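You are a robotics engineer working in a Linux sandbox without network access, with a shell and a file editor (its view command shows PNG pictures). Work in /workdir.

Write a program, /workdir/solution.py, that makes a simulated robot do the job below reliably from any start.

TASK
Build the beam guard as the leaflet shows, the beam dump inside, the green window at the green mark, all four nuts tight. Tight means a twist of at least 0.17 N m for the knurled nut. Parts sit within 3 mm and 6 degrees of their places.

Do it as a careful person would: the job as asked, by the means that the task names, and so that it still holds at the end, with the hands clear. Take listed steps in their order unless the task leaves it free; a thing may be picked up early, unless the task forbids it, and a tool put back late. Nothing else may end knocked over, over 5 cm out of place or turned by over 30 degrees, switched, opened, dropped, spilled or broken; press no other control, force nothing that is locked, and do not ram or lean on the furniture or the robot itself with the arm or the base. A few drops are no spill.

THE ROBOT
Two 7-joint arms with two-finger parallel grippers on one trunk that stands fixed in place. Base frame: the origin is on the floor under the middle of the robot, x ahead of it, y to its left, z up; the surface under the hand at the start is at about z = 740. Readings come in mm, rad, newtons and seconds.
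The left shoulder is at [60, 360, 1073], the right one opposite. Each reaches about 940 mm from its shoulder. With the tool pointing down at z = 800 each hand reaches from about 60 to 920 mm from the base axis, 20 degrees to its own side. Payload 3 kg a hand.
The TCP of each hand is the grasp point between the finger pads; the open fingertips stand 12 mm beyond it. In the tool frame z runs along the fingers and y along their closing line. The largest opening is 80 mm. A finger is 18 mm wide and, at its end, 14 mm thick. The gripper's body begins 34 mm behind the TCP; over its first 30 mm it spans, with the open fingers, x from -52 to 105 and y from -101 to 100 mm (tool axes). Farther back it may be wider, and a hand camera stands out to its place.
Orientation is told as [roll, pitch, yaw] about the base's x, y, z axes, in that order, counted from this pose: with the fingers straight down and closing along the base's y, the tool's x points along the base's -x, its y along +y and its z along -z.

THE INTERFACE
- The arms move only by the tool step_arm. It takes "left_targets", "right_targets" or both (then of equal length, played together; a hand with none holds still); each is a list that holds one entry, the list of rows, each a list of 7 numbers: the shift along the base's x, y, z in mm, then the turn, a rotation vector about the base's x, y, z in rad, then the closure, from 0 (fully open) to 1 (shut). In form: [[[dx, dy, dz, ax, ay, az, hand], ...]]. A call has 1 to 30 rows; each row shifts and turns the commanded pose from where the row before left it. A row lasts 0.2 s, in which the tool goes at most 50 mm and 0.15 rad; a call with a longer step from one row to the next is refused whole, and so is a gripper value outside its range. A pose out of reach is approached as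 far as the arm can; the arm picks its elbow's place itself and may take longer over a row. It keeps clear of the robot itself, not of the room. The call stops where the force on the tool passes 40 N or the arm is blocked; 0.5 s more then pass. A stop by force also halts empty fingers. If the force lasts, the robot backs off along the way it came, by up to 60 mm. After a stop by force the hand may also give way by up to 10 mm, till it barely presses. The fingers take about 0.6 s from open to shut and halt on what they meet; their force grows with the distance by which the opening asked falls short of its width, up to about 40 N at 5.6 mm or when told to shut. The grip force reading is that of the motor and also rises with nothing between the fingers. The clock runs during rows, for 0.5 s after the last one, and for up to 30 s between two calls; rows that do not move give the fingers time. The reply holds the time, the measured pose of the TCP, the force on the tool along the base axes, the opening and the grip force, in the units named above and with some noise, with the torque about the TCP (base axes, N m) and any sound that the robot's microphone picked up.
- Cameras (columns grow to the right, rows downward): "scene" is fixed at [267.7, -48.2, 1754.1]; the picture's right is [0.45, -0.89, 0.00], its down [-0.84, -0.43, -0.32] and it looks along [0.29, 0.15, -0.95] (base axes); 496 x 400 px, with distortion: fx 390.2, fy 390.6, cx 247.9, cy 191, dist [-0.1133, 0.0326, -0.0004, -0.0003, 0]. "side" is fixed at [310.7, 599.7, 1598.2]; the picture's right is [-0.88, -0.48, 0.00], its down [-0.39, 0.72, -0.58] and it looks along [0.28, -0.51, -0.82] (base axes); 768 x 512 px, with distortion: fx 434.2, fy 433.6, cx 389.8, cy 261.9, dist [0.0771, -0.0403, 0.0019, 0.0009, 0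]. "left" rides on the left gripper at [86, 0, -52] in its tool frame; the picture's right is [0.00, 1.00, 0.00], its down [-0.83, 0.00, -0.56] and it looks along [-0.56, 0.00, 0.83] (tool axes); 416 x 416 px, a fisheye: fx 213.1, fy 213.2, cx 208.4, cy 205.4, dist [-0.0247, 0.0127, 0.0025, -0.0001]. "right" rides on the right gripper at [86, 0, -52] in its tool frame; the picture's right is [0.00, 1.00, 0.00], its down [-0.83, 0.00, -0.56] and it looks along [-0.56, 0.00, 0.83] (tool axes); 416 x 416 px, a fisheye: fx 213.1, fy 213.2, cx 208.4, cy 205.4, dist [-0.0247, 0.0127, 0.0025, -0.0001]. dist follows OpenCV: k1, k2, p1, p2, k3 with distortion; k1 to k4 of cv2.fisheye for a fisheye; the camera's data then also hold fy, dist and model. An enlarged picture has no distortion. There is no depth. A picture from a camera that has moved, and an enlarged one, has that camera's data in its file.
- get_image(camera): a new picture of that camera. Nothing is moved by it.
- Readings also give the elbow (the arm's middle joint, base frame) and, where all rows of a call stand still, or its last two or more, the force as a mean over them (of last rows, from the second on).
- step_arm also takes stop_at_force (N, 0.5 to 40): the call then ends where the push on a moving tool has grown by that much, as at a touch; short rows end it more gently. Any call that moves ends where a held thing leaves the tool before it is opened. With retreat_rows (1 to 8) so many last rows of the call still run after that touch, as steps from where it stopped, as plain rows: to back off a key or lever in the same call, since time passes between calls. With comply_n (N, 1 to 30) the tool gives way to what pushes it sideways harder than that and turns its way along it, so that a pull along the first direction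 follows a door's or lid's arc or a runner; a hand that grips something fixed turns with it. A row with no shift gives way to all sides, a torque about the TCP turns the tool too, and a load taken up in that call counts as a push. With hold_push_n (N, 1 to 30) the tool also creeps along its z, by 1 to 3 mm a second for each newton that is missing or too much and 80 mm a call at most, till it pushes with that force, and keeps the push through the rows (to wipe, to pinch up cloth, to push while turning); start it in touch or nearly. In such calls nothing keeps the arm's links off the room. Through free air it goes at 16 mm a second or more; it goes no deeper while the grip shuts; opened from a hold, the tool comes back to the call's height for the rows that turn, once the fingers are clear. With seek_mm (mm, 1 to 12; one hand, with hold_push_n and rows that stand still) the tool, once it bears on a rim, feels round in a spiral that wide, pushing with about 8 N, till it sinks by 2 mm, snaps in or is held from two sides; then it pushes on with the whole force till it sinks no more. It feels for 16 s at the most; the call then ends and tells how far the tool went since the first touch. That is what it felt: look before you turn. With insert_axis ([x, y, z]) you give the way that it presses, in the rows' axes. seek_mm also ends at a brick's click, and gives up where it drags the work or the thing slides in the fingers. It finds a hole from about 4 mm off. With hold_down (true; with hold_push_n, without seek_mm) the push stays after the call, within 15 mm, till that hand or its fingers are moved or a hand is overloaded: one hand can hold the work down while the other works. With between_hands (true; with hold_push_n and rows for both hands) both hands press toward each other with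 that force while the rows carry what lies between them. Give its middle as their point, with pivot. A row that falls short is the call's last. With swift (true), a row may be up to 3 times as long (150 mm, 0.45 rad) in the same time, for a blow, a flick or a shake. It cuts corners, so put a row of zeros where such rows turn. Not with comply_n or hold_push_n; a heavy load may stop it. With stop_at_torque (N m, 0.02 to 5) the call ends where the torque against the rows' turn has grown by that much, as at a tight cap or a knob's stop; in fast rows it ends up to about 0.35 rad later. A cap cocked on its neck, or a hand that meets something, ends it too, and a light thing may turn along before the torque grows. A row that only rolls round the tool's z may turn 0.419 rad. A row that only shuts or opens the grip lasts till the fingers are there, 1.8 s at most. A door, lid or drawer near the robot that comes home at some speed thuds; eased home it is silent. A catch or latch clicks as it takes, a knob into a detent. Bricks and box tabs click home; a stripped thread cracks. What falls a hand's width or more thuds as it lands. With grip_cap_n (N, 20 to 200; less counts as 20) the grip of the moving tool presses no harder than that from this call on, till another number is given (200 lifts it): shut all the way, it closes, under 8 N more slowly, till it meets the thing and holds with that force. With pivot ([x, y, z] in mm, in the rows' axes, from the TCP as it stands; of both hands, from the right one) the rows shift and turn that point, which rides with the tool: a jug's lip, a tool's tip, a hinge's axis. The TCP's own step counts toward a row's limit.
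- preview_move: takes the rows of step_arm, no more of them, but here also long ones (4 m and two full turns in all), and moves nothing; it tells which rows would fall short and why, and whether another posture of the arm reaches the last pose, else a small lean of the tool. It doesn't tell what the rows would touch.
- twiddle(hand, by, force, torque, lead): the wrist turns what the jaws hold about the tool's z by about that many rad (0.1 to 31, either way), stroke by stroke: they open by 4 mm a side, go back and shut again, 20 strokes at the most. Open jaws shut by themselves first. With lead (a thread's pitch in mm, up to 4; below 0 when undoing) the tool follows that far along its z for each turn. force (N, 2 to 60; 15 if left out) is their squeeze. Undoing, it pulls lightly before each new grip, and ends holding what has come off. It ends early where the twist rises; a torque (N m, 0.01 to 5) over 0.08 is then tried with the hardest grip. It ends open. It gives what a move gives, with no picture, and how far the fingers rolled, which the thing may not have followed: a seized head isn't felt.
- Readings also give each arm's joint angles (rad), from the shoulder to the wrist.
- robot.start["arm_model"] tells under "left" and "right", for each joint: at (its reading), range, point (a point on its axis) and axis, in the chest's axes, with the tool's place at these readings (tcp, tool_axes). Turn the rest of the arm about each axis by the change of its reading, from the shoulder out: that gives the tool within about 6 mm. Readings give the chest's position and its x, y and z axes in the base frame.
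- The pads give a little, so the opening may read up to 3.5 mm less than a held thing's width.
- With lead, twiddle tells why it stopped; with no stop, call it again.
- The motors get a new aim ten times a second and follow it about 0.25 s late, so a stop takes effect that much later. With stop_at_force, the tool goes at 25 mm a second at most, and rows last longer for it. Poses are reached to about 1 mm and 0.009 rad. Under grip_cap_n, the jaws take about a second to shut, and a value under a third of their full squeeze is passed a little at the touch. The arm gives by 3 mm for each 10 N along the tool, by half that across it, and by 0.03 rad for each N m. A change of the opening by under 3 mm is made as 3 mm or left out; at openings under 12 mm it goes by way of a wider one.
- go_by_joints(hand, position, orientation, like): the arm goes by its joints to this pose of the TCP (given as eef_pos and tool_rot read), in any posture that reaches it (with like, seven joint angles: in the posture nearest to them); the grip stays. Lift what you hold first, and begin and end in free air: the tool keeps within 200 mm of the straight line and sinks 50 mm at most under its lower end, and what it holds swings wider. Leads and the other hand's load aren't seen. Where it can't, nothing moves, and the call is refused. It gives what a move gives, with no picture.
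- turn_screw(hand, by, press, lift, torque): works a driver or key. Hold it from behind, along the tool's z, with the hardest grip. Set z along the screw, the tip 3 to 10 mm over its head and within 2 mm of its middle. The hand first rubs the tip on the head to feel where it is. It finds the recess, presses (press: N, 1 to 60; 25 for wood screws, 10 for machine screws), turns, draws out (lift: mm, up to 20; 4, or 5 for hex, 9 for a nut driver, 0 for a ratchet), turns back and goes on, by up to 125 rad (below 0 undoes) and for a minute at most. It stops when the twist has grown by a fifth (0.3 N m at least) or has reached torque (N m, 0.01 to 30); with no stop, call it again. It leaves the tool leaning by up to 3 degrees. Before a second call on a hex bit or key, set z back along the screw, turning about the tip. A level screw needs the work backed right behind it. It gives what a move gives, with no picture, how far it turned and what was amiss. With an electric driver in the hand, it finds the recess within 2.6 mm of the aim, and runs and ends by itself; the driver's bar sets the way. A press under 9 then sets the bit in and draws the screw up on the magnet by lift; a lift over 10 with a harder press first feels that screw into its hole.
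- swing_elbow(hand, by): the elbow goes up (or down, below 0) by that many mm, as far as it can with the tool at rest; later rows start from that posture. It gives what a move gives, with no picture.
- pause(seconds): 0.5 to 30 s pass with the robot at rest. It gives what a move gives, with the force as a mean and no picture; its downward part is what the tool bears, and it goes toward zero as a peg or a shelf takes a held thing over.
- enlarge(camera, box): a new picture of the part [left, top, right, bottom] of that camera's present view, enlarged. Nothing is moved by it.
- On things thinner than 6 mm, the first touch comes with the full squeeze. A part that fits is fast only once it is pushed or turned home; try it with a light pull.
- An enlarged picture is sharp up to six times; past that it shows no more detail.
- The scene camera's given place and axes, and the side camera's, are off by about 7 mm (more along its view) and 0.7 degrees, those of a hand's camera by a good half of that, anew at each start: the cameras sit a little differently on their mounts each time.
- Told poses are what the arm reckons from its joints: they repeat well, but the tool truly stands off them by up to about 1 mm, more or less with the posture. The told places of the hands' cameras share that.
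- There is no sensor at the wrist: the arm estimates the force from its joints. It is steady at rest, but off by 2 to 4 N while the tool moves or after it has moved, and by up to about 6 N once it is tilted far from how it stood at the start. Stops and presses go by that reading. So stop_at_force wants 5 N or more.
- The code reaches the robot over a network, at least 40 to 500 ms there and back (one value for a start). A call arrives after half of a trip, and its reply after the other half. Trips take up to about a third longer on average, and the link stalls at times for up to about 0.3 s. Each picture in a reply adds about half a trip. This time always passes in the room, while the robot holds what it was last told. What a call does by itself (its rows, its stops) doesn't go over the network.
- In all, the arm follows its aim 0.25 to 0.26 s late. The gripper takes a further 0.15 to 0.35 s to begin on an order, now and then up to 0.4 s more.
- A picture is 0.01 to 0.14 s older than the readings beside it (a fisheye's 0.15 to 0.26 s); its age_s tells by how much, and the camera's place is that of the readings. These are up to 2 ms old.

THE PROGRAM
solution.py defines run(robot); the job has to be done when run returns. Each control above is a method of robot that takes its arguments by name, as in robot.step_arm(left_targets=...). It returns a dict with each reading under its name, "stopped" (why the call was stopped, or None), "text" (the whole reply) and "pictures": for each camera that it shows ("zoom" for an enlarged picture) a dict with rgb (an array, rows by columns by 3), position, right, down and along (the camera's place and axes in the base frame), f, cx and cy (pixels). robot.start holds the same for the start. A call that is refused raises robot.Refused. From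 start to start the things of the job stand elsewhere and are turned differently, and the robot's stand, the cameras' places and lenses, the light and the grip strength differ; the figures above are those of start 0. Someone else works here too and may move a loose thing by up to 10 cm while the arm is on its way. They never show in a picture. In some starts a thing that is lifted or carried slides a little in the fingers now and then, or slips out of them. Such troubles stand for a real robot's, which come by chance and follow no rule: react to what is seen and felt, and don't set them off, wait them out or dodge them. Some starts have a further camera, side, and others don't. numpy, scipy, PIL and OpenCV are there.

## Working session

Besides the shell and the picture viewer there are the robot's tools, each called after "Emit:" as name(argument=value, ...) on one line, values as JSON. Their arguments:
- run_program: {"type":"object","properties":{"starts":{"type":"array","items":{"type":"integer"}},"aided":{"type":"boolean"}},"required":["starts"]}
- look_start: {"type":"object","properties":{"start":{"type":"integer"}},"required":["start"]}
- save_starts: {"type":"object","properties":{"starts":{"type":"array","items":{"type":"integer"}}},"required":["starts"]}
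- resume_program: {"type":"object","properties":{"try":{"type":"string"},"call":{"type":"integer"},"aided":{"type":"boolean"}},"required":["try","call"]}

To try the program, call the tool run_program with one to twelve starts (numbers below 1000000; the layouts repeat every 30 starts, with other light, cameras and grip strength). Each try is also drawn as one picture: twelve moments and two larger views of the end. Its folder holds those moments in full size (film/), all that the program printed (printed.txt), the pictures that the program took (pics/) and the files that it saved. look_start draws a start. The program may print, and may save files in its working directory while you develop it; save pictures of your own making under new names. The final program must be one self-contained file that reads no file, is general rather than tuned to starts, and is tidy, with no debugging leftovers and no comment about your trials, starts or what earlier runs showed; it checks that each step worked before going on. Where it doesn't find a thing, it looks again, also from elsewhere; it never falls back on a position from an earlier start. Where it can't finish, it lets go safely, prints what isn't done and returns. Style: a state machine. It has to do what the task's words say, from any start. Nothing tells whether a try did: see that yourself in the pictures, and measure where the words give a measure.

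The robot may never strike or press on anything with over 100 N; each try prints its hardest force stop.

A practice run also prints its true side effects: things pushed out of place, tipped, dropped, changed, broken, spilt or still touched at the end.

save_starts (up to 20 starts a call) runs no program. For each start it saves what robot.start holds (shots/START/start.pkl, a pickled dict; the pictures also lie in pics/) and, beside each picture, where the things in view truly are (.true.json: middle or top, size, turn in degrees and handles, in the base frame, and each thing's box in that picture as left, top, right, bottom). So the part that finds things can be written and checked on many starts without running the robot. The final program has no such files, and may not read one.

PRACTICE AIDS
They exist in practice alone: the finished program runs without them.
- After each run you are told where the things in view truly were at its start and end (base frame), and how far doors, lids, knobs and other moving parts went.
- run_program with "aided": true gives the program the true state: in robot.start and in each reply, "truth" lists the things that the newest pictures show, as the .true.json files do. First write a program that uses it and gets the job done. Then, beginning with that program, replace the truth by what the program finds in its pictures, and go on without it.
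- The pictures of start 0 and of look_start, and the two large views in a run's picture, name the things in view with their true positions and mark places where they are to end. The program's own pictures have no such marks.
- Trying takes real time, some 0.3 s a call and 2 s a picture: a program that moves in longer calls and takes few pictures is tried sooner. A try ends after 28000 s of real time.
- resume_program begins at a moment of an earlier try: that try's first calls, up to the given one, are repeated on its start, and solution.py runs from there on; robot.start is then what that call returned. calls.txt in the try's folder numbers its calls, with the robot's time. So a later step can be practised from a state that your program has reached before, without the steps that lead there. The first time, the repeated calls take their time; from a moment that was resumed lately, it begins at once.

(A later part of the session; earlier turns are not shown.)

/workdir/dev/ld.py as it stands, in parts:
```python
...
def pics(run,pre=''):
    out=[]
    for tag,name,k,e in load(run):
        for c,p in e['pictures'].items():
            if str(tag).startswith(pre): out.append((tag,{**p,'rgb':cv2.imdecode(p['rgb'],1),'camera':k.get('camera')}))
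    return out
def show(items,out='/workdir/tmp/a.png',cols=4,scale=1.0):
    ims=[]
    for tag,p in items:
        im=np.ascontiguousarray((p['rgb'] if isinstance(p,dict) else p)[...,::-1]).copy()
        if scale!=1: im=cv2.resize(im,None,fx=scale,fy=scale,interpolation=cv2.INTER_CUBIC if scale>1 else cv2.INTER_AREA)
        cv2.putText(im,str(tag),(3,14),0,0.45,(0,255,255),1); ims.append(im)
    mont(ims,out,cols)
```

```bash
cd /workdir; grep -v -e ' down [0-9.]* None' -e lifted runs/009*/printed.txt | cut -c1-200
```

```text
left [-4.04 -0.08  5.19] [590.44  39.8  754.    -0.     0.   -86.76] 0.9331363174138614
right [-2.45 -4.02 -1.37] [589.17  40.39 754.     0.    -0.   -86.84] 0.8216970886101786
dump [664.24 266.87 776.38   0.    -0.     0.  ] 0.9953314040270117
35 shut 59.6 None [663.98 266.78 767.74   0.11   0.     0.  ] [-0.5  0.7  1.5] [-0.09, 0.08, 0.19] 39.8 39.6 []
45 enter 69.5 None [590.61  40.09 776.74   0.     0.11   3.21] [ 0.2  0.4 -1.5] [-0.12, 0.07, 0.27] 39.8 39.5 []
46 seat 70.3 None [590.91  39.69 775.94   0.11   0.     3.21] [-2.3  1.3  6.7] [-0.08, 0.13, 0.24] 39.8 40.3 []
above goal 0.5824293024539884
base [590.26  39.86 753.75  -0.     0.   -86.78] 0.9318071824642038
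post3 [751.18 254.45 850.75  -0.    -0.   -40.04] 0.9121827272659477
57 shut 83.6 None [751.47 253.81 846.56   0.11   0.   -39.99] [0.  0.6 2.1] [-0.17, 0.09, 0.12] 29.8 39.6 []
67 enter 92.8 None [649.8  104.8  975.4    0.11   0.11   3.5 ] [-0.4  0.7  0.5] [-0.05, -0.09, 0.19] 29.8 39.8 []
68 seat 98.7 stopped in row 2 [649.6  104.5  855.8    0.11   0.     3.5 ] [-0.5  0.5  2.2] [-0.09, -0.12, 0.09] 29.8 40.1 []
above goal 1.9916588605481138
base [590.5   39.69 754.07  -0.     0.   -86.72] 0.8900457124398532
post0 [ 631.96 -251.05  850.84    0.     -0.     32.27] 0.8839677809737623
81 shut 116.0 None [ 631.4  -251.55  846.75   -0.11    0.     32.09] [ 0.4  0.7 -1.6] [-0.17, 0.1, -0.1] 29.8 40.4 []
91 enter 125.2 None [654.08 -18.28 974.67  -0.11   0.17   2.81] [ 0.2  0.5 -1.8] [0.0, 0.05, 0.09] 29.8 39.4 []
92 seat 130.8 stopped in row 2 [653.98 -18.28 859.37  -0.11   0.17   2.81] [ 0.6  0.3 -0.9] [-0.08, 0.09, 0.05] 29.8 40.0 []
above goal 5.464168219236626
base [588.89  40.08 753.45   0.    -0.   -86.81] 0.7983977808546593
post1 [ 389.37 -139.67  850.46    0.     -0.    -39.36] 0.8697584532977393
103 shut 143.6 None [ 388.92 -138.87  847.03    0.23   -0.17  -39.02] [0.5 1.5 0.1] [-0.15, 0.1, 0.1] 29.8 39.9 []
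113 enter 152.7 None [530.24 -24.66 975.69   0.23  -0.17   3.61] [-1.  -0.4 -0.3] [-0.05, 0.01, 0.17] 29.8 40.2 []
114 seat 158.4 stopped in row 2 [529.94 -24.66 858.99   0.23  -0.17   3.5 ] [-0.5  0.2  0. ] [-0.11, 0.11, 0.08] 29.8 39.9 []
above goal 4.422398759083876
base [589.58  40.78 753.21   0.    -0.   -86.74] 0.6037349826629904
post2 [453.4  -64.27 850.76   0.    -0.   -31.52] 0.9755647570321646
125 shut 170.2 None [453.52 -64.71 846.84  -0.11   0.11 -31.63] [ 2.2  1.1 -0.8] [-0.13, 0.25, 0.07] 29.8 40.3 []
135 enter 179.2 None [524.56  99.09 974.86  -0.11   0.06   3.09] [ 0.6  1.3 -1. ] [-0.12, 0.11, -0.06] 29.8 39.3 []
136 seat 185.0 stopped in row 2 [524.46  98.99 856.06  -0.11   0.06   3.09] [0.4 2.2 0.4] [-0.34, 0.04, 0.03] 29.8 40.0 []
above goal 1.9690597162492622
base [589.97  40.37 753.38   0.    -0.   -86.85] 0.5901412396097235
panel2 [ 658.88 -133.73  850.17   -0.      0.     90.84] 0.5568282660478127
147 shut 198.3 None [ 659.12 -133.89  846.85    0.      0.34   90.58] [0.3 1.7 0.2] [-0.03, 0.08, 0.05] 4.3 40.6 []
157 enter 207.4 None [650.93  44.14 947.75   0.     0.29  92.99] [ 1.3  0.3 -1.6] [0.09, 0.09, 0.11] 4.3 39.4 []
158 seat 212.0 None [651.43  43.54 854.85   0.     0.29  92.99] [-0.2  1.7  2.9] [-0.35, 0.25, 0.12] 4.3 39.9 []
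above goal 0.17118009802868528
base [588.66  40.42 753.87   0.    -0.   -86.79] 0.7108802427985883
panel1 [ 533.08 -133.59  850.41   -0.      0.     90.66] 0.6378904222921108
169 shut 224.5 None [ 533.14 -133.67  846.64    0.11    0.     90.58] [1.1 1.  1. ] [-0.14, 0.07, -0.03] 4.3 40.6 []
179 enter 234.8 None [592.79 -21.45 948.21  -0.11   0.     2.92] [0.1 0.4 1.4] [-0.03, 0.01, 0.08] 4.3 39.9 []
180 seat 239.4 None [593.19 -21.45 854.81  -0.11   0.     2.92] [-0.6 -0.6  2.4] [-0.02, 0.08, 0.03] 4.3 39.8 []
above goal 0.5856562659017754
base [589.08  40.45 753.6    0.    -0.   -86.82] 0.669154919931634
panel3 [ 617.56 -133.47  849.63   -0.      0.     90.33] 0.6515010515572647
191 shut 252.8 None [ 617.6  -133.48  845.52    0.     -0.06   90.41] [1.  0.8 0.2] [-0.12, 0.22, 0.1] 4.3 39.9 []
201 enter 263.1 None [585.21 101.89 947.38   0.29  -0.11   3.09] [ 0.5  1.9 -0.6] [-0.19, 0.09, 0.04] 4.3 40.1 []
202 seat 267.6 None [586.41 101.69 853.38   0.29  -0.23   3.09] [-0.3  0.2  2.6] [-0.11, 0.06, 0.09] 4.3 40.0 []
above goal -0.5088309825652004
base [589.08  40.09 754.06   0.    -0.   -86.79] 0.5696324903627146
panel0 [ 575.3  -133.53  850.43    0.     -0.     90.5 ] 0.5217113672641286
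213 shut 280.9 None [ 575.83 -133.06  847.78    0.11    0.17   90.47] [-1.   1.4 -1.4] [-0.13, 0.01, 0.08] 4.3 40.5 []
223 enter 289.9 None [527.99  37.21 948.82   0.23  -0.11  93.28] [ 1.8  0.4 -0.3] [-0.08, 0.21, 0.04] 4.3 39.9 []
224 seat 294.5 None [528.19  37.31 855.82   0.17   0.11  93.22] [-2.9 -2.8  3.7] [0.02, 0.14, 0.1] 4.3 40.6 []
above goal 0.4702495171850387
base [588.96  40.81 753.93   0.    -0.   -86.83] 0.5072691889755434
roof [416.22 331.07 771.77   0.    -0.    18.13] 0.6253114451153748
237 shut 313.0 None [416.49 331.09 763.65   0.     0.    18.11] [-0.6  0.3  1. ] [-0.14, 0.04, 0.0] 49.9 39.9 []
247 enter 323.5 None [591.    39.64 891.81  -0.11   0.     3.09] [-0.9  0.3 -0.8] [-0.16, 0.15, 0.06] 49.9 39.8 []
248 seat 324.6 None [591.7   39.04 882.61   0.    -0.11   3.09] [-1.3  1.2  8.8] [-0.89, 0.24, -0.14] 49.9 40.4 []
above goal 1.7225294967885247
base [590.11  39.69 753.97  -0.     0.   -86.79] 0.3318114469203165
nut [337.66 162.34 754.34   0.    -0.    -0.  ] 0.686316265502856
259 shut 338.1 None [337.45 162.95 755.24   0.11   0.    -0.11] [-0.6  0.6  1.9] [-0.12, 0.06, 0.11] 23.5 40.2 []
[524.78  98.79 893.9    0.11   0.     3.12]
267 nut down 349.0 stopped in row 1 [525.08  98.55 886.68   0.     0.     2.98] [ 0.5 -0.9  1.6] [-0.03, 0.03, -0.03] 23.5 40.7 []
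```

```bash
cd /workdir; ls; cat dev/vis.py
```

```text
dev
mont.py
pics
runs
shots
solution.py
start0
tmp
import cv2
import numpy as np
from scipy.spatial.transform import Rotation

TABLE = 740.0
LIGHT = np.ones(3) / 3
DARK = -LIGHT
ANY = np.zeros(3)
GREEN = np.array([-0.5, 1.0, -0.5])
YELLOW = np.array([0.5, 0.5, -1.0])
BLUE = -YELLOW
RED = np.array([1.0, -0.5, -0.5])
inv = np.linalg.inv


def frame(x=0.0, y=0.0, z=0.0, yaw=0.0, pitch=0.0, roll=0.0):
    pose = np.eye(4)
    pose[:3, :3] = Rotation.from_euler("xyz", [roll, pitch, yaw]).as_matrix()
    pose[:3, 3] = x, y, z
    return pose


def twist(step):
    pose = frame(*step[:3])
    pose[:3, :3] = Rotation.from_rotvec(step[3:]).as_matrix()
    return pose


def untwist(pose):
    return np.r_[pose[:3, 3], Rotation.from_matrix(pose[:3, :3]).as_rotvec()]


def apply(pose, points):
    return np.asarray(points, float) @ pose[:3, :3].T + pose[:3, 3]


def yaw_of(pose):
    return np.arctan2(pose[1, 0] - pose[0, 1], pose[0, 0] + pose[1, 1])


def wrap(angle, period=2 * np.pi):
    return (angle + period / 2) % period - period / 2


def unit(v):
    return v / np.maximum(np.linalg.norm(v, axis=-1, keepdims=True), 1e-9)


def corners(half):
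    return np.array([[x, y, z] for x in (-1, 1) for y in (-1, 1) for z in (-1, 1)]) * np.asarray(half, float)


MOUNT = frame(-86.4, 0, 52.0, np.pi / 2) @ frame(roll=np.pi - np.arcsin(0.5627))


class View:
    def __init__(self, picture, pose):
        self.pose, self.picture = pose, picture
        self.log = np.log(picture["rgb"].astype(np.float32) + 12)
        self.f = np.array([picture["f"], picture.get("fy", picture["f"])])
        self.centre = np.array([picture["cx"], picture["cy"]])
        self.size = np.array(self.log.shape[1::-1])

    @property
    def eye(self):
        return self.pose[:3, 3]

    def project(self, points):
        q = (points - self.eye) @ self.pose[:3, :3]
        if self.picture.get("model") == "fisheye":
            r = np.maximum(np.hypot(q[..., :1], q[..., 1:2]), 1e-9)
            t = np.arctan2(r, q[..., 2:])
            return q[..., :2] * t * np.polyval([*self.picture["dist"][::-1], 1], t * t) / r * self.f + self.centre
        return q[..., :2] / np.maximum(q[..., 2:], 1e-3) * self.f + self.centre

    def sample(self, points):
        at = self.project(points)
        grid = np.clip(at - 0.5, -9, 9999).astype(np.float32).reshape(len(at), -1, 2)
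        colour = cv2.remap(self.log, grid, None, cv2.INTER_LINEAR, borderMode=cv2.BORDER_REPLICATE)
        return colour.reshape(*at.shape[:-1], 3), np.minimum(at, self.size - at).min(-1)


def told_pose(picture):
    pose = frame(*picture["position"])
    pose[:3, :3] = Rotation.from_matrix(np.column_stack([picture[k] for k in ("right", "down", "along")])).as_matrix()
    return pose


def line(a, b, tone, pitch=3.0):
    a, b = np.array(a, float), np.array(b, float)
    n = max(1, round(np.linalg.norm(b - a) / pitch))
    along = (np.arange(n)[:, None] + 0.5) / n
    return np.hstack([a + along * (b - a), np.tile(np.r_[unit(b - a), tone], (n, 1))])


def polygon(xy, z, tone, pitch=3.0):
    return np.vstack([line([*xy[i - 1], z], [*xy[i], z], tone, pitch) for i in range(len(xy))])


def rectangle(x, y, hx, hy):
    return [(x - hx, y - hy), (x + hx, y - hy), (x + hx, y + hy), (x - hx, y + hy)]


def circle(x, y, z, r, tone, n=36):
    a = (np.arange(n) + 0.5) * 2 * np.pi / n
    c, s = np.cos(a), np.sin(a)
    return np.column_stack([x + r * c, y + r * s, z + 0 * a, -s, c, 0 * a, np.tile(tone, (n, 1))])


def flanks(x, y, low, high, r, eye, tone, pitch=3.0):
    d = eye[:2] - (x, y)
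    toward, aside = np.arctan2(d[1], d[0]), np.arccos(min(r / np.linalg.norm(d), 1))
    right, left = ((x + r * np.cos(toward + s * aside), y + r * np.sin(toward + s * aside)) for s in (1, -1))
    return np.vstack([line([*right, low], [*right, high], tone, pitch), line([*left, high], [*left, low], tone, pitch)])


def slab(hx, hy, low, high, eye, tone, pitch):
    edges = []
    for k, (out, half) in enumerate([(hx, hy), (hy, hx)] * 2):
        turn = frame(yaw=k * np.pi / 2)
        z = low if (eye @ turn[:3, :3])[0] > out else high
        edges.append(line(*apply(turn, [[out, 2 - half, z], [out, half - 2, z]]), tone, pitch))
    return np.vstack(edges)


def moved(pose, edges):
    return np.hstack([apply(pose, edges[:, :3]), edges[:, 3:6] @ pose[:3, :3].T, edges[:, 6:]])


def hidden(points, eye, solids):
    blocked = np.zeros(len(points), bool)
    for pose, half in solids:
        back = inv(pose)
        origin = apply(back, eye)
        ray = apply(back, points) - origin
        ray[np.abs(ray) < 1e-9] = 1e-9
        a, b = (-np.asarray(half) - origin) / ray, (np.asarray(half) - origin) / ray
        enter, leave = np.minimum(a, b).max(1), np.maximum(a, b).min(1)
        blocked |= (enter < leave) & (leave > 0) & (enter < 1 - 3 / np.linalg.norm(ray, axis=1))
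    return blocked


def find_edges(view, edges, reach):
    points, along, tone = edges[:, :3], edges[:, 3:6], edges[:, 6:]
    ray = points - view.eye
    side = unit(np.cross(along, ray))
    pixel = (ray @ view.pose[:3, 2]) ** 2 / np.linalg.norm(ray, axis=1) / view.f[0]
    half = np.maximum(reach, 2.5 * pixel)
    n = int(np.clip(np.ceil(np.median(half / pixel) / 0.8), 4, 24))
    across = np.arange(-n - 3, n + 4) * (half / n)[:, None]
    ahead = np.arange(-2, 3) * np.maximum(pixel, 0.2)[:, None]
    colour, margin = view.sample(points[:, None, None] + across[:, :, None, None] * side[:, None, None]
                                 + ahead[:, None, :, None] * unit(np.cross(ray, side))[:, None, None])
    profile = colour.mean(2)
    slope = (2 * (profile[:, 3:-1] - profile[:, 1:-3]) + profile[:, 4:] - profile[:, :-4]) / 3
    rise = np.where(tone.any(1)[:, None], (slope * tone[:, None]).sum(2), np.linalg.norm(slope, axis=2) / 1.7)
    peaks = np.where((rise[:, 1:-1] >= rise[:, :-2]) & (rise[:, 1:-1] > rise[:, 2:]), rise[:, 1:-1], -1)
    k = np.argmax(peaks * np.exp(-0.7 * (np.arange(-n, n + 1) / n) ** 2), 1)
    i = np.arange(len(k))
    a, b, c = rise[i, k], rise[i, k + 1], rise[i, k + 2]
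    offset = (k - n + np.clip(0.5 * (a - c) / np.minimum(a - 2 * b + c, -1e-9), -0.5, 0.5)) * half / n
    seen = margin[:, n + 3, 2] > 3
    return side, offset, np.clip(peaks[i, k] / 0.06 - 0.5, 0, 1) * seen, seen, pixel


def solve(jacobian, offset, weight, scale, error, spread):
    step = np.zeros(len(spread))
    for soft in (4, 2, 1, 1, 1):
        w = weight / (1 + ((jacobian @ step - offset) / (soft * scale)) ** 2) ** 2 / (3 * scale) ** 2
        firm = 1 / np.maximum(spread, 1e-7) ** 2
        step = np.linalg.solve(jacobian.T @ (w[:, None] * jacobian) + np.diag(firm), jacobian.T @ (w * offset) - firm * error)
    return step


def fit(views, shape, guess, spread, reaches, solids=()):
    pose, support = guess, 0.0
    for reach in reaches:
        rows = []
        for view in views:
            model = shape(apply(inv(pose), view.eye))
            edges = moved(pose, model)
            side, offset, weight, seen, pixel = find_edges(view, edges, reach)
            seen &= ~hidden(edges[:, :3], view.eye, solids)
            normal = side @ pose[:3, :3]
            rows.append(np.column_stack([normal, np.cross(model[:, :3], normal), offset, weight, pixel])[seen])
        rows = np.vstack(rows)
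        if len(rows) < 12:
            return guess, 0.0
        jacobian, (offset, weight, pixel) = rows[:, :6], rows[:, 6:].T
        step = solve(jacobian, offset, weight, np.maximum(reach / 3, 0.7 * pixel), untwist(inv(guess) @ pose), np.array(spread))
        pose = pose @ twist(step)
        support = np.mean(weight * (np.abs(jacobian @ step - offset) < np.maximum(0.4, pixel)))
    return pose, support


RODS = [(62, 62), (-62, 62), (-62, -62), (62, -62)]
ROD_TOP = 125.0


def rod_edges(x, y, eye, low=30):
    return np.vstack([flanks(x, y, low, ROD_TOP - 18, 3, eye, ANY, 8), flanks(x, y, ROD_TOP - 15, ROD_TOP - 2, 3, eye, ANY, 2),
                      circle(x, y, ROD_TOP, 2, ANY, 10)])


def plate_shape(eye):
    return np.vstack([slab(88, 88, -14, 0, eye, DARK, 6), polygon(rectangle(0, -76, 40, 6), 0, GREEN)])


def base_shape(eye):
    return np.vstack([plate_shape(eye), *(rod_edges(x, y, eye) for x, y in RODS)])


def profile_outline():
    quarter = [(3.1, 15), (3.1, 11.8), (7.05, 11.8), (7.05, 9.95), (3.4, 5.9), (-3.4, 5.9), (-7.05, 9.95), (-7.05, 11.8),
               (-3.1, 11.8), (-3.1, 15), (-12, 15), (-14.1, 14.1), (-15, 12)]
    return [apply(frame(yaw=k * np.pi / 2), [x, y, 0])[:2] for k in range(4) for x, y in quarter]


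POST_TOP = np.vstack([polygon(profile_outline(), 0, ANY, 2), circle(0, 0, 0, 3.4, DARK, 12)])
DUMP_TOP = np.vstack([circle(0, 0, 0, 20, ANY), circle(0, 0, 0, 13, DARK, 24)])


def block(hx, hy, height, eye, tone, pitch, creases=False):
    half, middle, axes = np.array([hx, hy, height / 2]), np.array([0, 0, -height / 2]), np.eye(3)
    faces = [sign * axis for axis in axes for sign in (1, -1)]
    shown = [(eye - middle) @ face > half @ np.abs(face) for face in faces]
    edges = [np.empty((0, 9))]
    for i, face in enumerate(faces):
        for j, other in enumerate(faces):
            if shown[i] and face @ other == 0 and (not shown[j] or (creases and i < j)):
                at, along = middle + (face + other) * half, np.cross(face, other) * (half - 0.7)
                edges.append(line(at - along, at + along, ANY if shown[j] else tone, min(pitch, np.linalg.norm(along) / 2)))
    return np.vstack(edges)


def drum(r, height, eye, tone, n=48):
    edges = [flanks(0, 0, 1 - height, -1, r, eye, tone, 2)] if np.hypot(*eye[:2]) > r + 1 else []
    for z, up in ((0, 1), (-height, -1)):
        rim = circle(0, 0, z, r, tone, n)
        wall = ((eye - rim[:, :3])[:, :2] * rim[:, :2]).sum(1) > 0
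        cap = (eye[2] - z) * up > 0
        rim[:, 3:6] *= up if cap else -up
        edges.append(rim[wall != cap])
    return np.vstack(edges)


def nut_shape(eye):
    return np.vstack([drum(12.15, 14, eye, DARK, 70), circle(0, 0, 0, 3.25, DARK, 16)])


def roof_shape(eye):
    return np.vstack([moved(frame(z=-28), block(79, 79, 3, eye, YELLOW, 6)), circle(0, 0, 0, 23, ANY),
                      *(circle(x, y, -28, 4, BLUE, 12) for x, y in RODS)])
```

```bash
cd /workdir; cat dev/arm0.py dev/p1.py dev/ld.py dev/t5.py mont.py
```

```text
import pickle
np.set_printoptions(suppress=True,precision=2,linewidth=200)
class Rec:
    def __init__(s,robot):
        s.robot=robot; s.start=robot.start; s.Refused=robot.Refused; s.log=[]; s.tag=None; s.truth=robot.start.get('truth'); s.n=0
    def __getattr__(s,name):
        def call(**k):
            d=getattr(s.robot,name)(**k); s.n+=1
            if d.get('truth'): s.truth=d['truth']
            e={a:b for a,b in d.items() if a!='pictures'}
            e['pictures']={c:{**p,'rgb':cv2.imencode('.png',p['rgb'])[1]} for c,p in d.get('pictures',{}).items()}
            s.log.append((s.tag,name,k,e)); return d
        return call
    def save(s): pickle.dump(s.log,open('log.pkl','wb'))
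LENS={'f':213.1,'fy':213.2,'cx':208.4,'cy':205.4,'dist':[-0.0247, 0.0127, 0.0025, -0.0001],'model':'fisheye','rgb':np.zeros((416,416,3),np.uint8)}
class Arm:
    def __init__(s,robot,side):
        s.robot,s.side=robot,side; s.mount=MOUNT; s.closure=0.0; s.offset=np.zeros(3); s.lens=View(LENS,np.eye(4)); s.read(robot.start); s.aim=s.pose.copy()
    def read(s,d):
        s.d=d; s.pose=frame(*(d[s.side+'_eef_pos']+s.offset),*d[s.side+'_tool_rot'][::-1]); s.force=np.array(d[s.side+'_ft_force']); s.gap=d[s.side+'_finger_gap']
    def go(s,goal=None,step=40,turn=0.14,gap=None,rest=0,yaw=None,**k):
        goal=s.aim if goal is None else goal
        if gap is not None: s.closure=float(np.clip(1-gap/80,0,1))
        dp=goal[:3,3]-s.aim[:3,3]; rv=Rotation.from_matrix(goal[:3,:3]@s.aim[:3,:3].T).as_rotvec()
        n=int(max(1,np.ceil(np.linalg.norm(dp)/step),np.ceil(np.linalg.norm(rv)/turn)))
        rows=[[*map(float,dp/n),*map(float,rv/n),s.closure]]*n+[[0]*6+[s.closure]]*rest
        while rows:
            d=s.robot.step_arm(**{s.side+'_targets':[rows[:30]]},**k); s.read(d); rows=rows[30:]
            if d['stopped']: break
        e=untwist(inv(goal)@s.pose)
        s.aim=s.pose.copy() if d['stopped'] or np.linalg.norm(e[:3])>3 or k.keys()&{'comply_n','hold_push_n'} else goal@twist(e*0.2)
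        return d
    def window(s,lo,hi,tag=None):
        s.robot.tag=tag
        u=s.lens.project(np.stack([*np.meshgrid(np.linspace(lo[0],hi[0],5),np.linspace(lo[1],hi[1],5)),np.ones((5,5))],-1))
        b=np.clip(np.round([u[:,0,0].max(),u[0,:,1].max(),u[:,-1,0].min(),u[-1,:,1].min()]),0,416)
        p=s.robot.enlarge(camera=s.side,box=[int(x) for x in b])['pictures']['zoom']; s.robot.tag=None
        hand=told_pose(p)@inv(MOUNT); de=0.3*(hand-s.pose)[:3,3]; s.offset=s.offset+de; s.pose[:3,3]+=de; s.aim[:3,3]+=de
        v=View(p,hand@s.mount); v.hand=hand; s.robot.log[-1][3]['mount']=s.mount; return v
    def zoom(s,P,tag=None):
        q=apply(inv(s.pose@s.mount),P); n=q[:,:2]/np.maximum(q[:,2:],1)
        return s.window(np.clip(n.min(0),-1.3,0.9),np.clip(n.max(0),-0.9,1.3),tag)
    def raw(s,tag=None):
        s.robot.tag=tag; s.robot.get_image(camera=s.side); s.robot.tag=None
def calibrate(views,base,prior=(3,3,3,.006,.006,.006)):
    fix=np.eye(4)
    for reach in (8,5,3,1.5,1,0.7):
        rows=[]
        for v in views:
            v.pose=v.hand@MOUNT@fix
            model=base_shape(apply(inv(base),v.eye)); edges=moved(base,model)
            side,off,w,seen,pixel=find_edges(v,edges,reach)
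            n=side@base[:3,:3]; m=side@v.pose[:3,:3]
            rows.append(np.column_stack([n,np.cross(model[:,:3],n),-m,-np.cross(apply(inv(v.pose),edges[:,:3]),m),off,w,pixel])[seen])
        rows=np.vstack(rows); J=rows[:,:12]; off,w,pixel=rows[:,12:].T
        s=solve(J,off,w,np.maximum(reach/3,.7*pixel),np.r_[np.zeros(6),untwist(fix)],np.array([50,50,0,0,0,1,*prior]))
        base=base@twist(s[:6]); fix=fix@twist(s[6:])
    return MOUNT@fix,base,np.mean(w*(np.abs(J@s-off)<np.maximum(.4,pixel)))
def up(p,dz): return frame(z=dz)@p
def at(p,z): return up(p,z-p[2,3])
def near(p,yaw,period): return p@frame(yaw=np.round((yaw-yaw_of(p))/period)*period)
def S(p): return np.r_[p[:3,3],np.degrees(Rotation.from_matrix(p[:3,:3]).as_euler('xyz'))]
def run(robot):
    robot=Rec(robot)
    try: main(robot)
    finally: robot.save()
def main(robot):
    T=list(robot.truth); get=lambda n,i,z:(lambda t:frame(*t['centre'][:2],z,np.radians(t['yaw'])))([t for t in T if t['name']==n][i])
    L=Arm(robot,'left'); A=Arm(robot,'right'); Q=np.pi/2
    base=get('guard base',0,754); B={}
    def park(a): a.go(at(a.aim,1060)); a.go(frame(400,480 if a is L else -480,1080,yaw_of(a.aim)/2))
    def rep(a,d,t): print(robot.n,t,d['time_s'],str(d['stopped'])[:16],S(a.pose),a.force,d[a.side+'_wrist_torque'],a.gap,d[a.side+'_grasp_force'],[l for l in d['text'].split('\n') if not l.startswith(('left_','right_','time','stopped','chest','left j','right j'))])
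    park(A)
    for a,s in((L,1),(A,-1)):
        vs=[]
        for yaw,dy in((0,60),(0,-60),(-s*1.6,0),(-s*3.0,0),(-s*1.6,0)):
            a.go(frame(*base[:2,3],990,yaw)@frame(50,dy),rest=3); vs.append(a.zoom(apply(base,corners([92,92,0])),'cal'))
        a.mount,B[a],sup=calibrate(vs,base); print(a.side,(a.mount-MOUNT)[:3,3],S(B[a]),sup); a.go(frame(500,s*100,1050)); park(a)
    def pick(a,g,shape,half,depth,gap,name,hover=70,spread=(5,5,2,0,0,.1)):
        a.go(at(a.aim,1000)); a.go(at(g,1000),gap=gap); a.go(up(g,hover),rest=3)
        v=a.zoom(apply(g,corners(half)),'pick '+name); p,s=fit([v],shape,g,spread,(2,1.5,1,.7,.5)); print(name,S(p),s)
        h=up(p,-depth); a.go(up(h,25)); rep(a,a.go(h,stop_at_force=8),'down'); rep(a,a.go(gap=0,rest=2),'shut')
        held=inv(a.pose)@p; a.go(up(a.aim,30),step=10); a.go(at(a.aim,1010),rest=2); rep(a,a.d,'lifted'); a.raw('held raw '+name); return held
    def see_base(a,name):
        v=a.zoom(apply(B[a],corners([92,92,0])),'base '+name); p,s=fit([v],base_shape,B[a],(5,5,2,0,0,.1),(2,1.5,1,.7)); print('base',S(p),s)
    def insert(a,goal,start,name,gap):
        a.go(at(goal,a.aim[2,3])); a.go(up(goal,start+5),rest=2); a.raw('over raw '+name); a.window((-.35,-.25),(.35,.55),'over '+name)
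        for dx,dy in((0,0),(0,.6),(0,-.6),(.8,0),(-.8,0)):
            g=goal@frame(dx,dy); a.go(up(g,start+3),rest=1)
            d=a.go(up(g,max(start-10,1.5)),step=2,stop_at_force=6); rep(a,d,'enter')
            if not d['stopped']: break
        else: raise SystemExit
        d=a.go(up(g,-3),step=5,stop_at_force=10); rep(a,d,'seat'); print('above goal',a.pose[2,3]-goal[2,3]); a.raw('seated raw '+name)
        if a.pose[2,3]-goal[2,3]>8: raise SystemExit
        a.go(gap=gap,rest=3); a.go(at(a.aim,1000),rest=2); see_base(a,name)
    held=pick(L,get('beam dump',0,776)@frame(yaw=np.radians(107)),lambda e:DUMP_TOP,(26,26,0),8,62,'dump',hover=110,spread=(5,5,2,0,0,0))
    L.window((-.4,.0),(.4,.8),'held dump')
    insert(L,near(up(B[L],30),0,Q)@inv(held),6,'dump',62)
    for i,a,k in((3,L,0),(0,A,1),(1,A,3),(2,A,2)):
        if i==0: park(L)
        held=pick(a,near(get('slotted post',i,850),0,Q),lambda e:POST_TOP,(22,22,0),4,52,f'post{i}')
        a.window((-.35,-.15),(.35,.55),f'held post{i}')
        insert(a,near(B[a]@frame(*RODS[[1,0,2,3][k]],104),0,Q)@inv(held),131,f'post{i}',52)
    for nm,i,k in(('guard panel',0,2),('guard panel',1,1),('guard panel',2,3),('laser window',0,0)):
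        tone=BLUE if k else GREEN
        held=pick(A,near(get(nm,i,850),Q,np.pi),lambda e:block(53,2.5,104,e,tone,3,True),(60,20,0),3,22,f'panel{k}',hover=110)
        A.window((-.35,-.6),(.35,.7),f'held panel{k}')
        insert(A,near(B[A]@frame(yaw=k*Q)@frame(0,-62,104),0.8,np.pi)@inv(held),104,f'panel{k}',22)
    park(A)
    held=pick(L,near(get('guard roof',0,771),0,Q),roof_shape,(85,85,0),8,70,'roof',hover=150)
    L.window((-1.2,-1.1),(1.2,.8),'held roof')
    insert(L,near(up(B[L],104+31),0,Q)@inv(held),21,'roof',70)
    g=get('knurled nut',0,754); held=pick(L,frame(*g[:3,3]),nut_shape,(18,18,5),-1,45,'nut',spread=(5,5,2,0,0,0))
    L.window((-.25,.2),(.25,.7),'held nut')
    goal=near(B[L]@frame(*RODS[2],125+14),0,Q)@inv(held)
    L.go(at(goal,1000)); L.go(up(goal,6),rest=2); L.window((-.3,.05),(.3,.65),'over nut'); print(S(goal))
    rep(L,L.go(up(goal,-10),step=1,stop_at_force=6),'nut down');L.window((-.3,.05),(.3,.65),'on nut')
import pickle,cv2,glob,sys,numpy as np
sys.path.insert(0,'/workdir'); sys.path.insert(0,'/workdir/dev')
from mont import mont
np.set_printoptions(suppress=True,precision=2,linewidth=200)
def rundir(run): return glob.glob(f'/workdir/runs/{int(run):03d}_*')[0] if not isinstance(run,str) else run
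def load(run): return pickle.load(open(rundir(run)+'/log.pkl','rb'))
def pics(run,pre=''):
    out=[]
    for tag,name,k,e in load(run):
        for c,p in e['pictures'].items():
            if str(tag).startswith(pre): out.append((tag,{**p,'rgb':cv2.imdecode(p['rgb'],1),'camera':k.get('camera')}))
    return out
def show(items,out='/workdir/tmp/a.png',cols=4,scale=1.0):
    ims=[]
    for tag,p in items:
        im=np.ascontiguousarray((p['rgb'] if isinstance(p,dict) else p)[...,::-1]).copy()
        if scale!=1: im=cv2.resize(im,None,fx=scale,fy=scale,interpolation=cv2.INTER_CUBIC if scale>1 else cv2.INTER_AREA)
        cv2.putText(im,str(tag),(3,14),0,0.45,(0,255,255),1); ims.append(im)
    mont(ims,out,cols)
from ld import *
from vis import *
print(MOUNT)
def draw(v,shape,pose,col=(255,0,0),im=None,solids=()):
    im=v.picture['rgb'].copy() if im is None else im
    P=apply(pose,shape(apply(inv(pose),v.eye))[:,:3]); P=P[~hidden(P,v.eye,solids)]
    for u in v.project(P):
        if np.abs(u).max()<3000: cv2.circle(im,(int((u[0]-.5)*16),int((u[1]-.5)*16)),12,col,-1,cv2.LINE_AA,4)
    return im
def calibrate(shots,base,prior=(3,3,3,.006,.006,.006)):
    fix=np.eye(4)
    for reach in (8,5,3,1.5,1,0.7):
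        rows=[]
        for v,hand in shots:
            v.pose=hand@MOUNT@fix
            model=base_shape(apply(inv(base),v.eye)); edges=moved(base,model)
            side,off,w,seen,pixel=find_edges(v,edges,reach)
            n=side@base[:3,:3]; m=side@v.pose[:3,:3]
            rows.append(np.column_stack([n,np.cross(model[:,:3],n),-m,-np.cross(apply(inv(v.pose),edges[:,:3]),m),off,w,pixel])[seen])
        rows=np.vstack(rows); J=rows[:,:12]; off,w,pixel=rows[:,12:].T
        s=solve(J,off,w,np.maximum(reach/3,.7*pixel),np.r_[np.zeros(6),untwist(fix)],np.array([50,50,0,0,0,1,*prior]))
        base=base@twist(s[:6]); fix=fix@twist(s[6:])
    for v,hand in shots: v.pose=hand@MOUNT@fix
    return MOUNT@fix,base,np.mean(w*(np.abs(J@s-off)<np.maximum(.4,pixel)))
if __name__=='__main__':
  D=dict(pics(6)); sc=np.array([1,1,1,1000,1000,1000])
  for side in('left','right'):
    for ks in((0,1,2,5,6,7),(0,1,5),(0,5),(1,6)):
        shots=[(View(D[f'cal {side} {k}'],None),told_pose(D[f'cal {side} {k}'])@inv(MOUNT)) for k in ks]
        m,base,sup=calibrate(shots,frame(590,39,754,np.radians(-87)))
        print(side,ks,(m-MOUNT)[:3,3],Rotation.from_matrix(m[:3,:3]@MOUNT[:3,:3].T).as_rotvec()*1000,untwist(base),sup)
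        if len(ks)==6: M=m
    for k in range(8):
        p=D[f'cal {side} {k}']; v=View(p,told_pose(p)@inv(MOUNT)@M)
        b,s=fit([v],base_shape,base,(5,5,5,.0,.0,.1),(3,1.5,1,.7)); b6,s=fit([v],base_shape,base,(5,5,5,.02,.02,.1),(3,1.5,1,.7))
        print(k,untwist(inv(base)@b)*sc,untwist(inv(base)@b6)*sc,round(s,2))
    if side=='left':
        out=[]
        for k,shape,g in(('part slotted post 3 86',lambda e:POST_TOP,frame(751,254,850,np.radians(-40))),('part slotted post 3 0',lambda e:POST_TOP,frame(751,254,850,np.radians(-40))),('part beam dump 0 86',lambda e:DUMP_TOP,frame(663,267,776)),('part beam dump 0 0',lambda e:DUMP_TOP,frame(663,267,776))):
            v=View(D[k],told_pose(D[k])@inv(MOUNT)@M); b,s=fit([v],shape,g,(5,5,5,0,0,.1),(2,1.5,1,.7,.5)); print(k,untwist(b),s); out.append((k,draw(v,shape,b)))
        show(out)
import sys, os, cv2, numpy as np
def mont(files, out, cols=2, scale=1.0, label=True):
    if os.path.exists(out): os.remove(out)
    ims=[]
    for f in files:
        im=cv2.imread(f) if isinstance(f,str) else f
        if im is None: print('missing',f); continue
        if scale!=1: im=cv2.resize(im,None,fx=scale,fy=scale,interpolation=cv2.INTER_CUBIC if scale>1 else cv2.INTER_AREA)
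        if label and isinstance(f,str): cv2.putText(im,f.split('/')[-1][:-4] if 'shots' not in f else f.split('/')[1],(3,14),0,0.5,(0,255,255),1)
        ims.append(im)
    h=max(i.shape[0] for i in ims); w=max(i.shape[1] for i in ims)
    rows=(len(ims)+cols-1)//cols
    M=np.zeros((rows*h,cols*w,3),np.uint8)
    for k,i in enumerate(ims):
        M[k//cols*h:k//cols*h+i.shape[0],k%cols*w:k%cols*w+i.shape[1]]=i
    cv2.imwrite(out,M)
if __name__=='__main__':
    mont(sys.argv[4:],sys.argv[1],int(sys.argv[2]),float(sys.argv[3]))
```

View /workdir/start0/pics/000_scene.png

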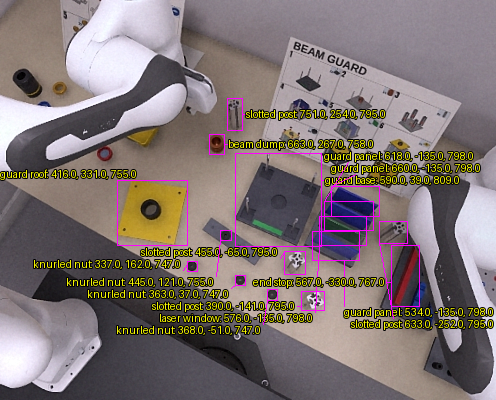

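```bash
cd /workdir/dev; python3 -c "
from ld import *
P=pics(9)
print([t for t,p in P])
show([(t,p) for t,p in P if t and t.startswith('held')][:24],cols=6,scale=0.75)
"; cat ../runs/009_start0/printed.txt | tail -30
```

```text
['cal', 'cal', 'cal', 'cal', 'cal', 'cal', 'cal', 'cal', 'cal', 'cal', 'pick dump', 'held raw dump', 'held dump', 'over raw dump', 'over dump', 'seated raw dump', 'base dump', 'pick post3', 'held raw post3', 'held post3', 'over raw post3', 'over post3', 'seated raw post3', 'base post3', 'pick post0', 'held raw post0', 'held post0', 'over raw post0', 'over post0', 'seated raw post0', 'base post0', 'pick post1', 'held raw post1', 'held post1', 'over raw post1', 'over post1', 'seated raw post1', 'base post1', 'pick post2', 'held raw post2', 'held post2', 'over raw post2', 'over post2', 'seated raw post2', 'base post2', 'pick panel2', 'held raw panel2', 'held panel2', 'over raw panel2', 'over panel2', 'seated raw panel2', 'base panel2', 'pick panel1', 'held raw panel1', 'held panel1', 'over raw panel1', 'over panel1', 'seated raw panel1', 'base panel1', 'pick panel3', 'held raw panel3', 'held panel3', 'over raw panel3', 'over panel3', 'seated raw panel3', 'base panel3', 'pick panel0', 'held raw panel0', 'held panel0', 'over raw panel0', 'over panel0', 'seated raw panel0', 'base panel0', 'pick roof', 'held raw roof', 'held roof', 'over raw roof', 'over roof', 'seated raw roof', 'base roof', 'pick nut', 'held raw nut', 'held nut', 'over nut', 'on nut']
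panel3 [ 617.56 -133.47  849.63   -0.      0.     90.33] 0.6515010515572647
190 down 251.2 None [ 617.6  -133.48  845.42    0.11   -0.06   90.41] [ 0.5  0.9 -0.1] [-0.13, 0.19, 0.1] 22.3 0.0 []
191 shut 252.8 None [ 617.6  -133.48  845.52    0.     -0.06   90.41] [1.  0.8 0.2] [-0.12, 0.22, 0.1] 4.3 39.9 []
193 lifted 255.7 None [ 617.3  -133.58 1009.32    0.11   -0.06   90.41] [ 0.1  1.6 -1.4] [-0.18, 0.01, -0.02] 4.3 39.6 []
201 enter 263.1 None [585.21 101.89 947.38   0.29  -0.11   3.09] [ 0.5  1.9 -0.6] [-0.19, 0.09, 0.04] 4.3 40.1 []
202 seat 267.6 None [586.41 101.69 853.38   0.29  -0.23   3.09] [-0.3  0.2  2.6] [-0.11, 0.06, 0.09] 4.3 40.0 []
above goal -0.5088309825652004
base [589.08  40.09 754.06   0.    -0.   -86.79] 0.5696324903627146
panel0 [ 575.3  -133.53  850.43    0.     -0.     90.5 ] 0.5217113672641286
212 down 279.3 None [ 575.63 -132.96  847.58    0.11    0.     90.41] [-0.3  0.5 -1.3] [-0.14, 0.04, 0.04] 22.3 0.0 []
213 shut 280.9 None [ 575.83 -133.06  847.78    0.11    0.17   90.47] [-1.   1.4 -1.4] [-0.13, 0.01, 0.08] 4.3 40.5 []
215 lifted 283.8 None [ 575.23 -133.16 1009.88    0.      0.06   90.47] [ 0.4  0.  -1.9] [-0.06, 0.06, -0.09] 4.3 39.9 []
223 enter 289.9 None [527.99  37.21 948.82   0.23  -0.11  93.28] [ 1.8  0.4 -0.3] [-0.08, 0.21, 0.04] 4.3 39.9 []
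224 seat 294.5 None [528.19  37.31 855.82   0.17   0.11  93.22] [-2.9 -2.8  3.7] [0.02, 0.14, 0.1] 4.3 40.6 []
above goal 0.4702495171850387
base [588.96  40.81 753.93   0.    -0.   -86.83] 0.5072691889755434
roof [416.22 331.07 771.77   0.    -0.    18.13] 0.6253114451153748
236 down 310.9 None [416.59 331.19 763.65   0.     0.    17.99] [-1.   0.1  1.4] [-0.09, 0.0, 0.12] 69.8 0.1 []
237 shut 313.0 None [416.49 331.09 763.65   0.     0.    18.11] [-0.6  0.3  1. ] [-0.14, 0.04, 0.0] 49.9 39.9 []
239 lifted 316.3 None [ 415.99  331.39 1010.25    0.      0.     18.11] [-0.3  0.6 -2.3] [-0.19, 0.09, -0.21] 49.9 40.4 []
247 enter 323.5 None [591.    39.64 891.81  -0.11   0.     3.09] [-0.9  0.3 -0.8] [-0.16, 0.15, 0.06] 49.9 39.8 []
248 seat 324.6 None [591.7   39.04 882.61   0.    -0.11   3.09] [-1.3  1.2  8.8] [-0.89, 0.24, -0.14] 49.9 40.4 []
above goal 1.7225294967885247
base [590.11  39.69 753.97  -0.     0.   -86.79] 0.3318114469203165
nut [337.66 162.34 754.34   0.    -0.    -0.  ] 0.686316265502856
258 down 336.5 None [337.45 163.05 755.24   0.11   0.     0.17] [-0.7  0.4  1.9] [-0.07, -0.06, 0.17] 44.9 0.0 []
259 shut 338.1 None [337.45 162.95 755.24   0.11   0.    -0.11] [-0.6  0.6  1.9] [-0.12, 0.06, 0.11] 23.5 40.2 []
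261 lifted 341.4 None [ 337.35  163.05 1009.94    0.11    0.     -0.11] [-1.7 -0.4  0.3] [-0.06, -0.01, -0.05] 23.5 39.2 []
[524.78  98.79 893.9    0.11   0.     3.12]
267 nut down 349.0 stopped in row 1 [525.08  98.55 886.68   0.     0.     2.98] [ 0.5 -0.9  1.6] [-0.03, 0.03, -0.03] 23.5 40.7 []
```

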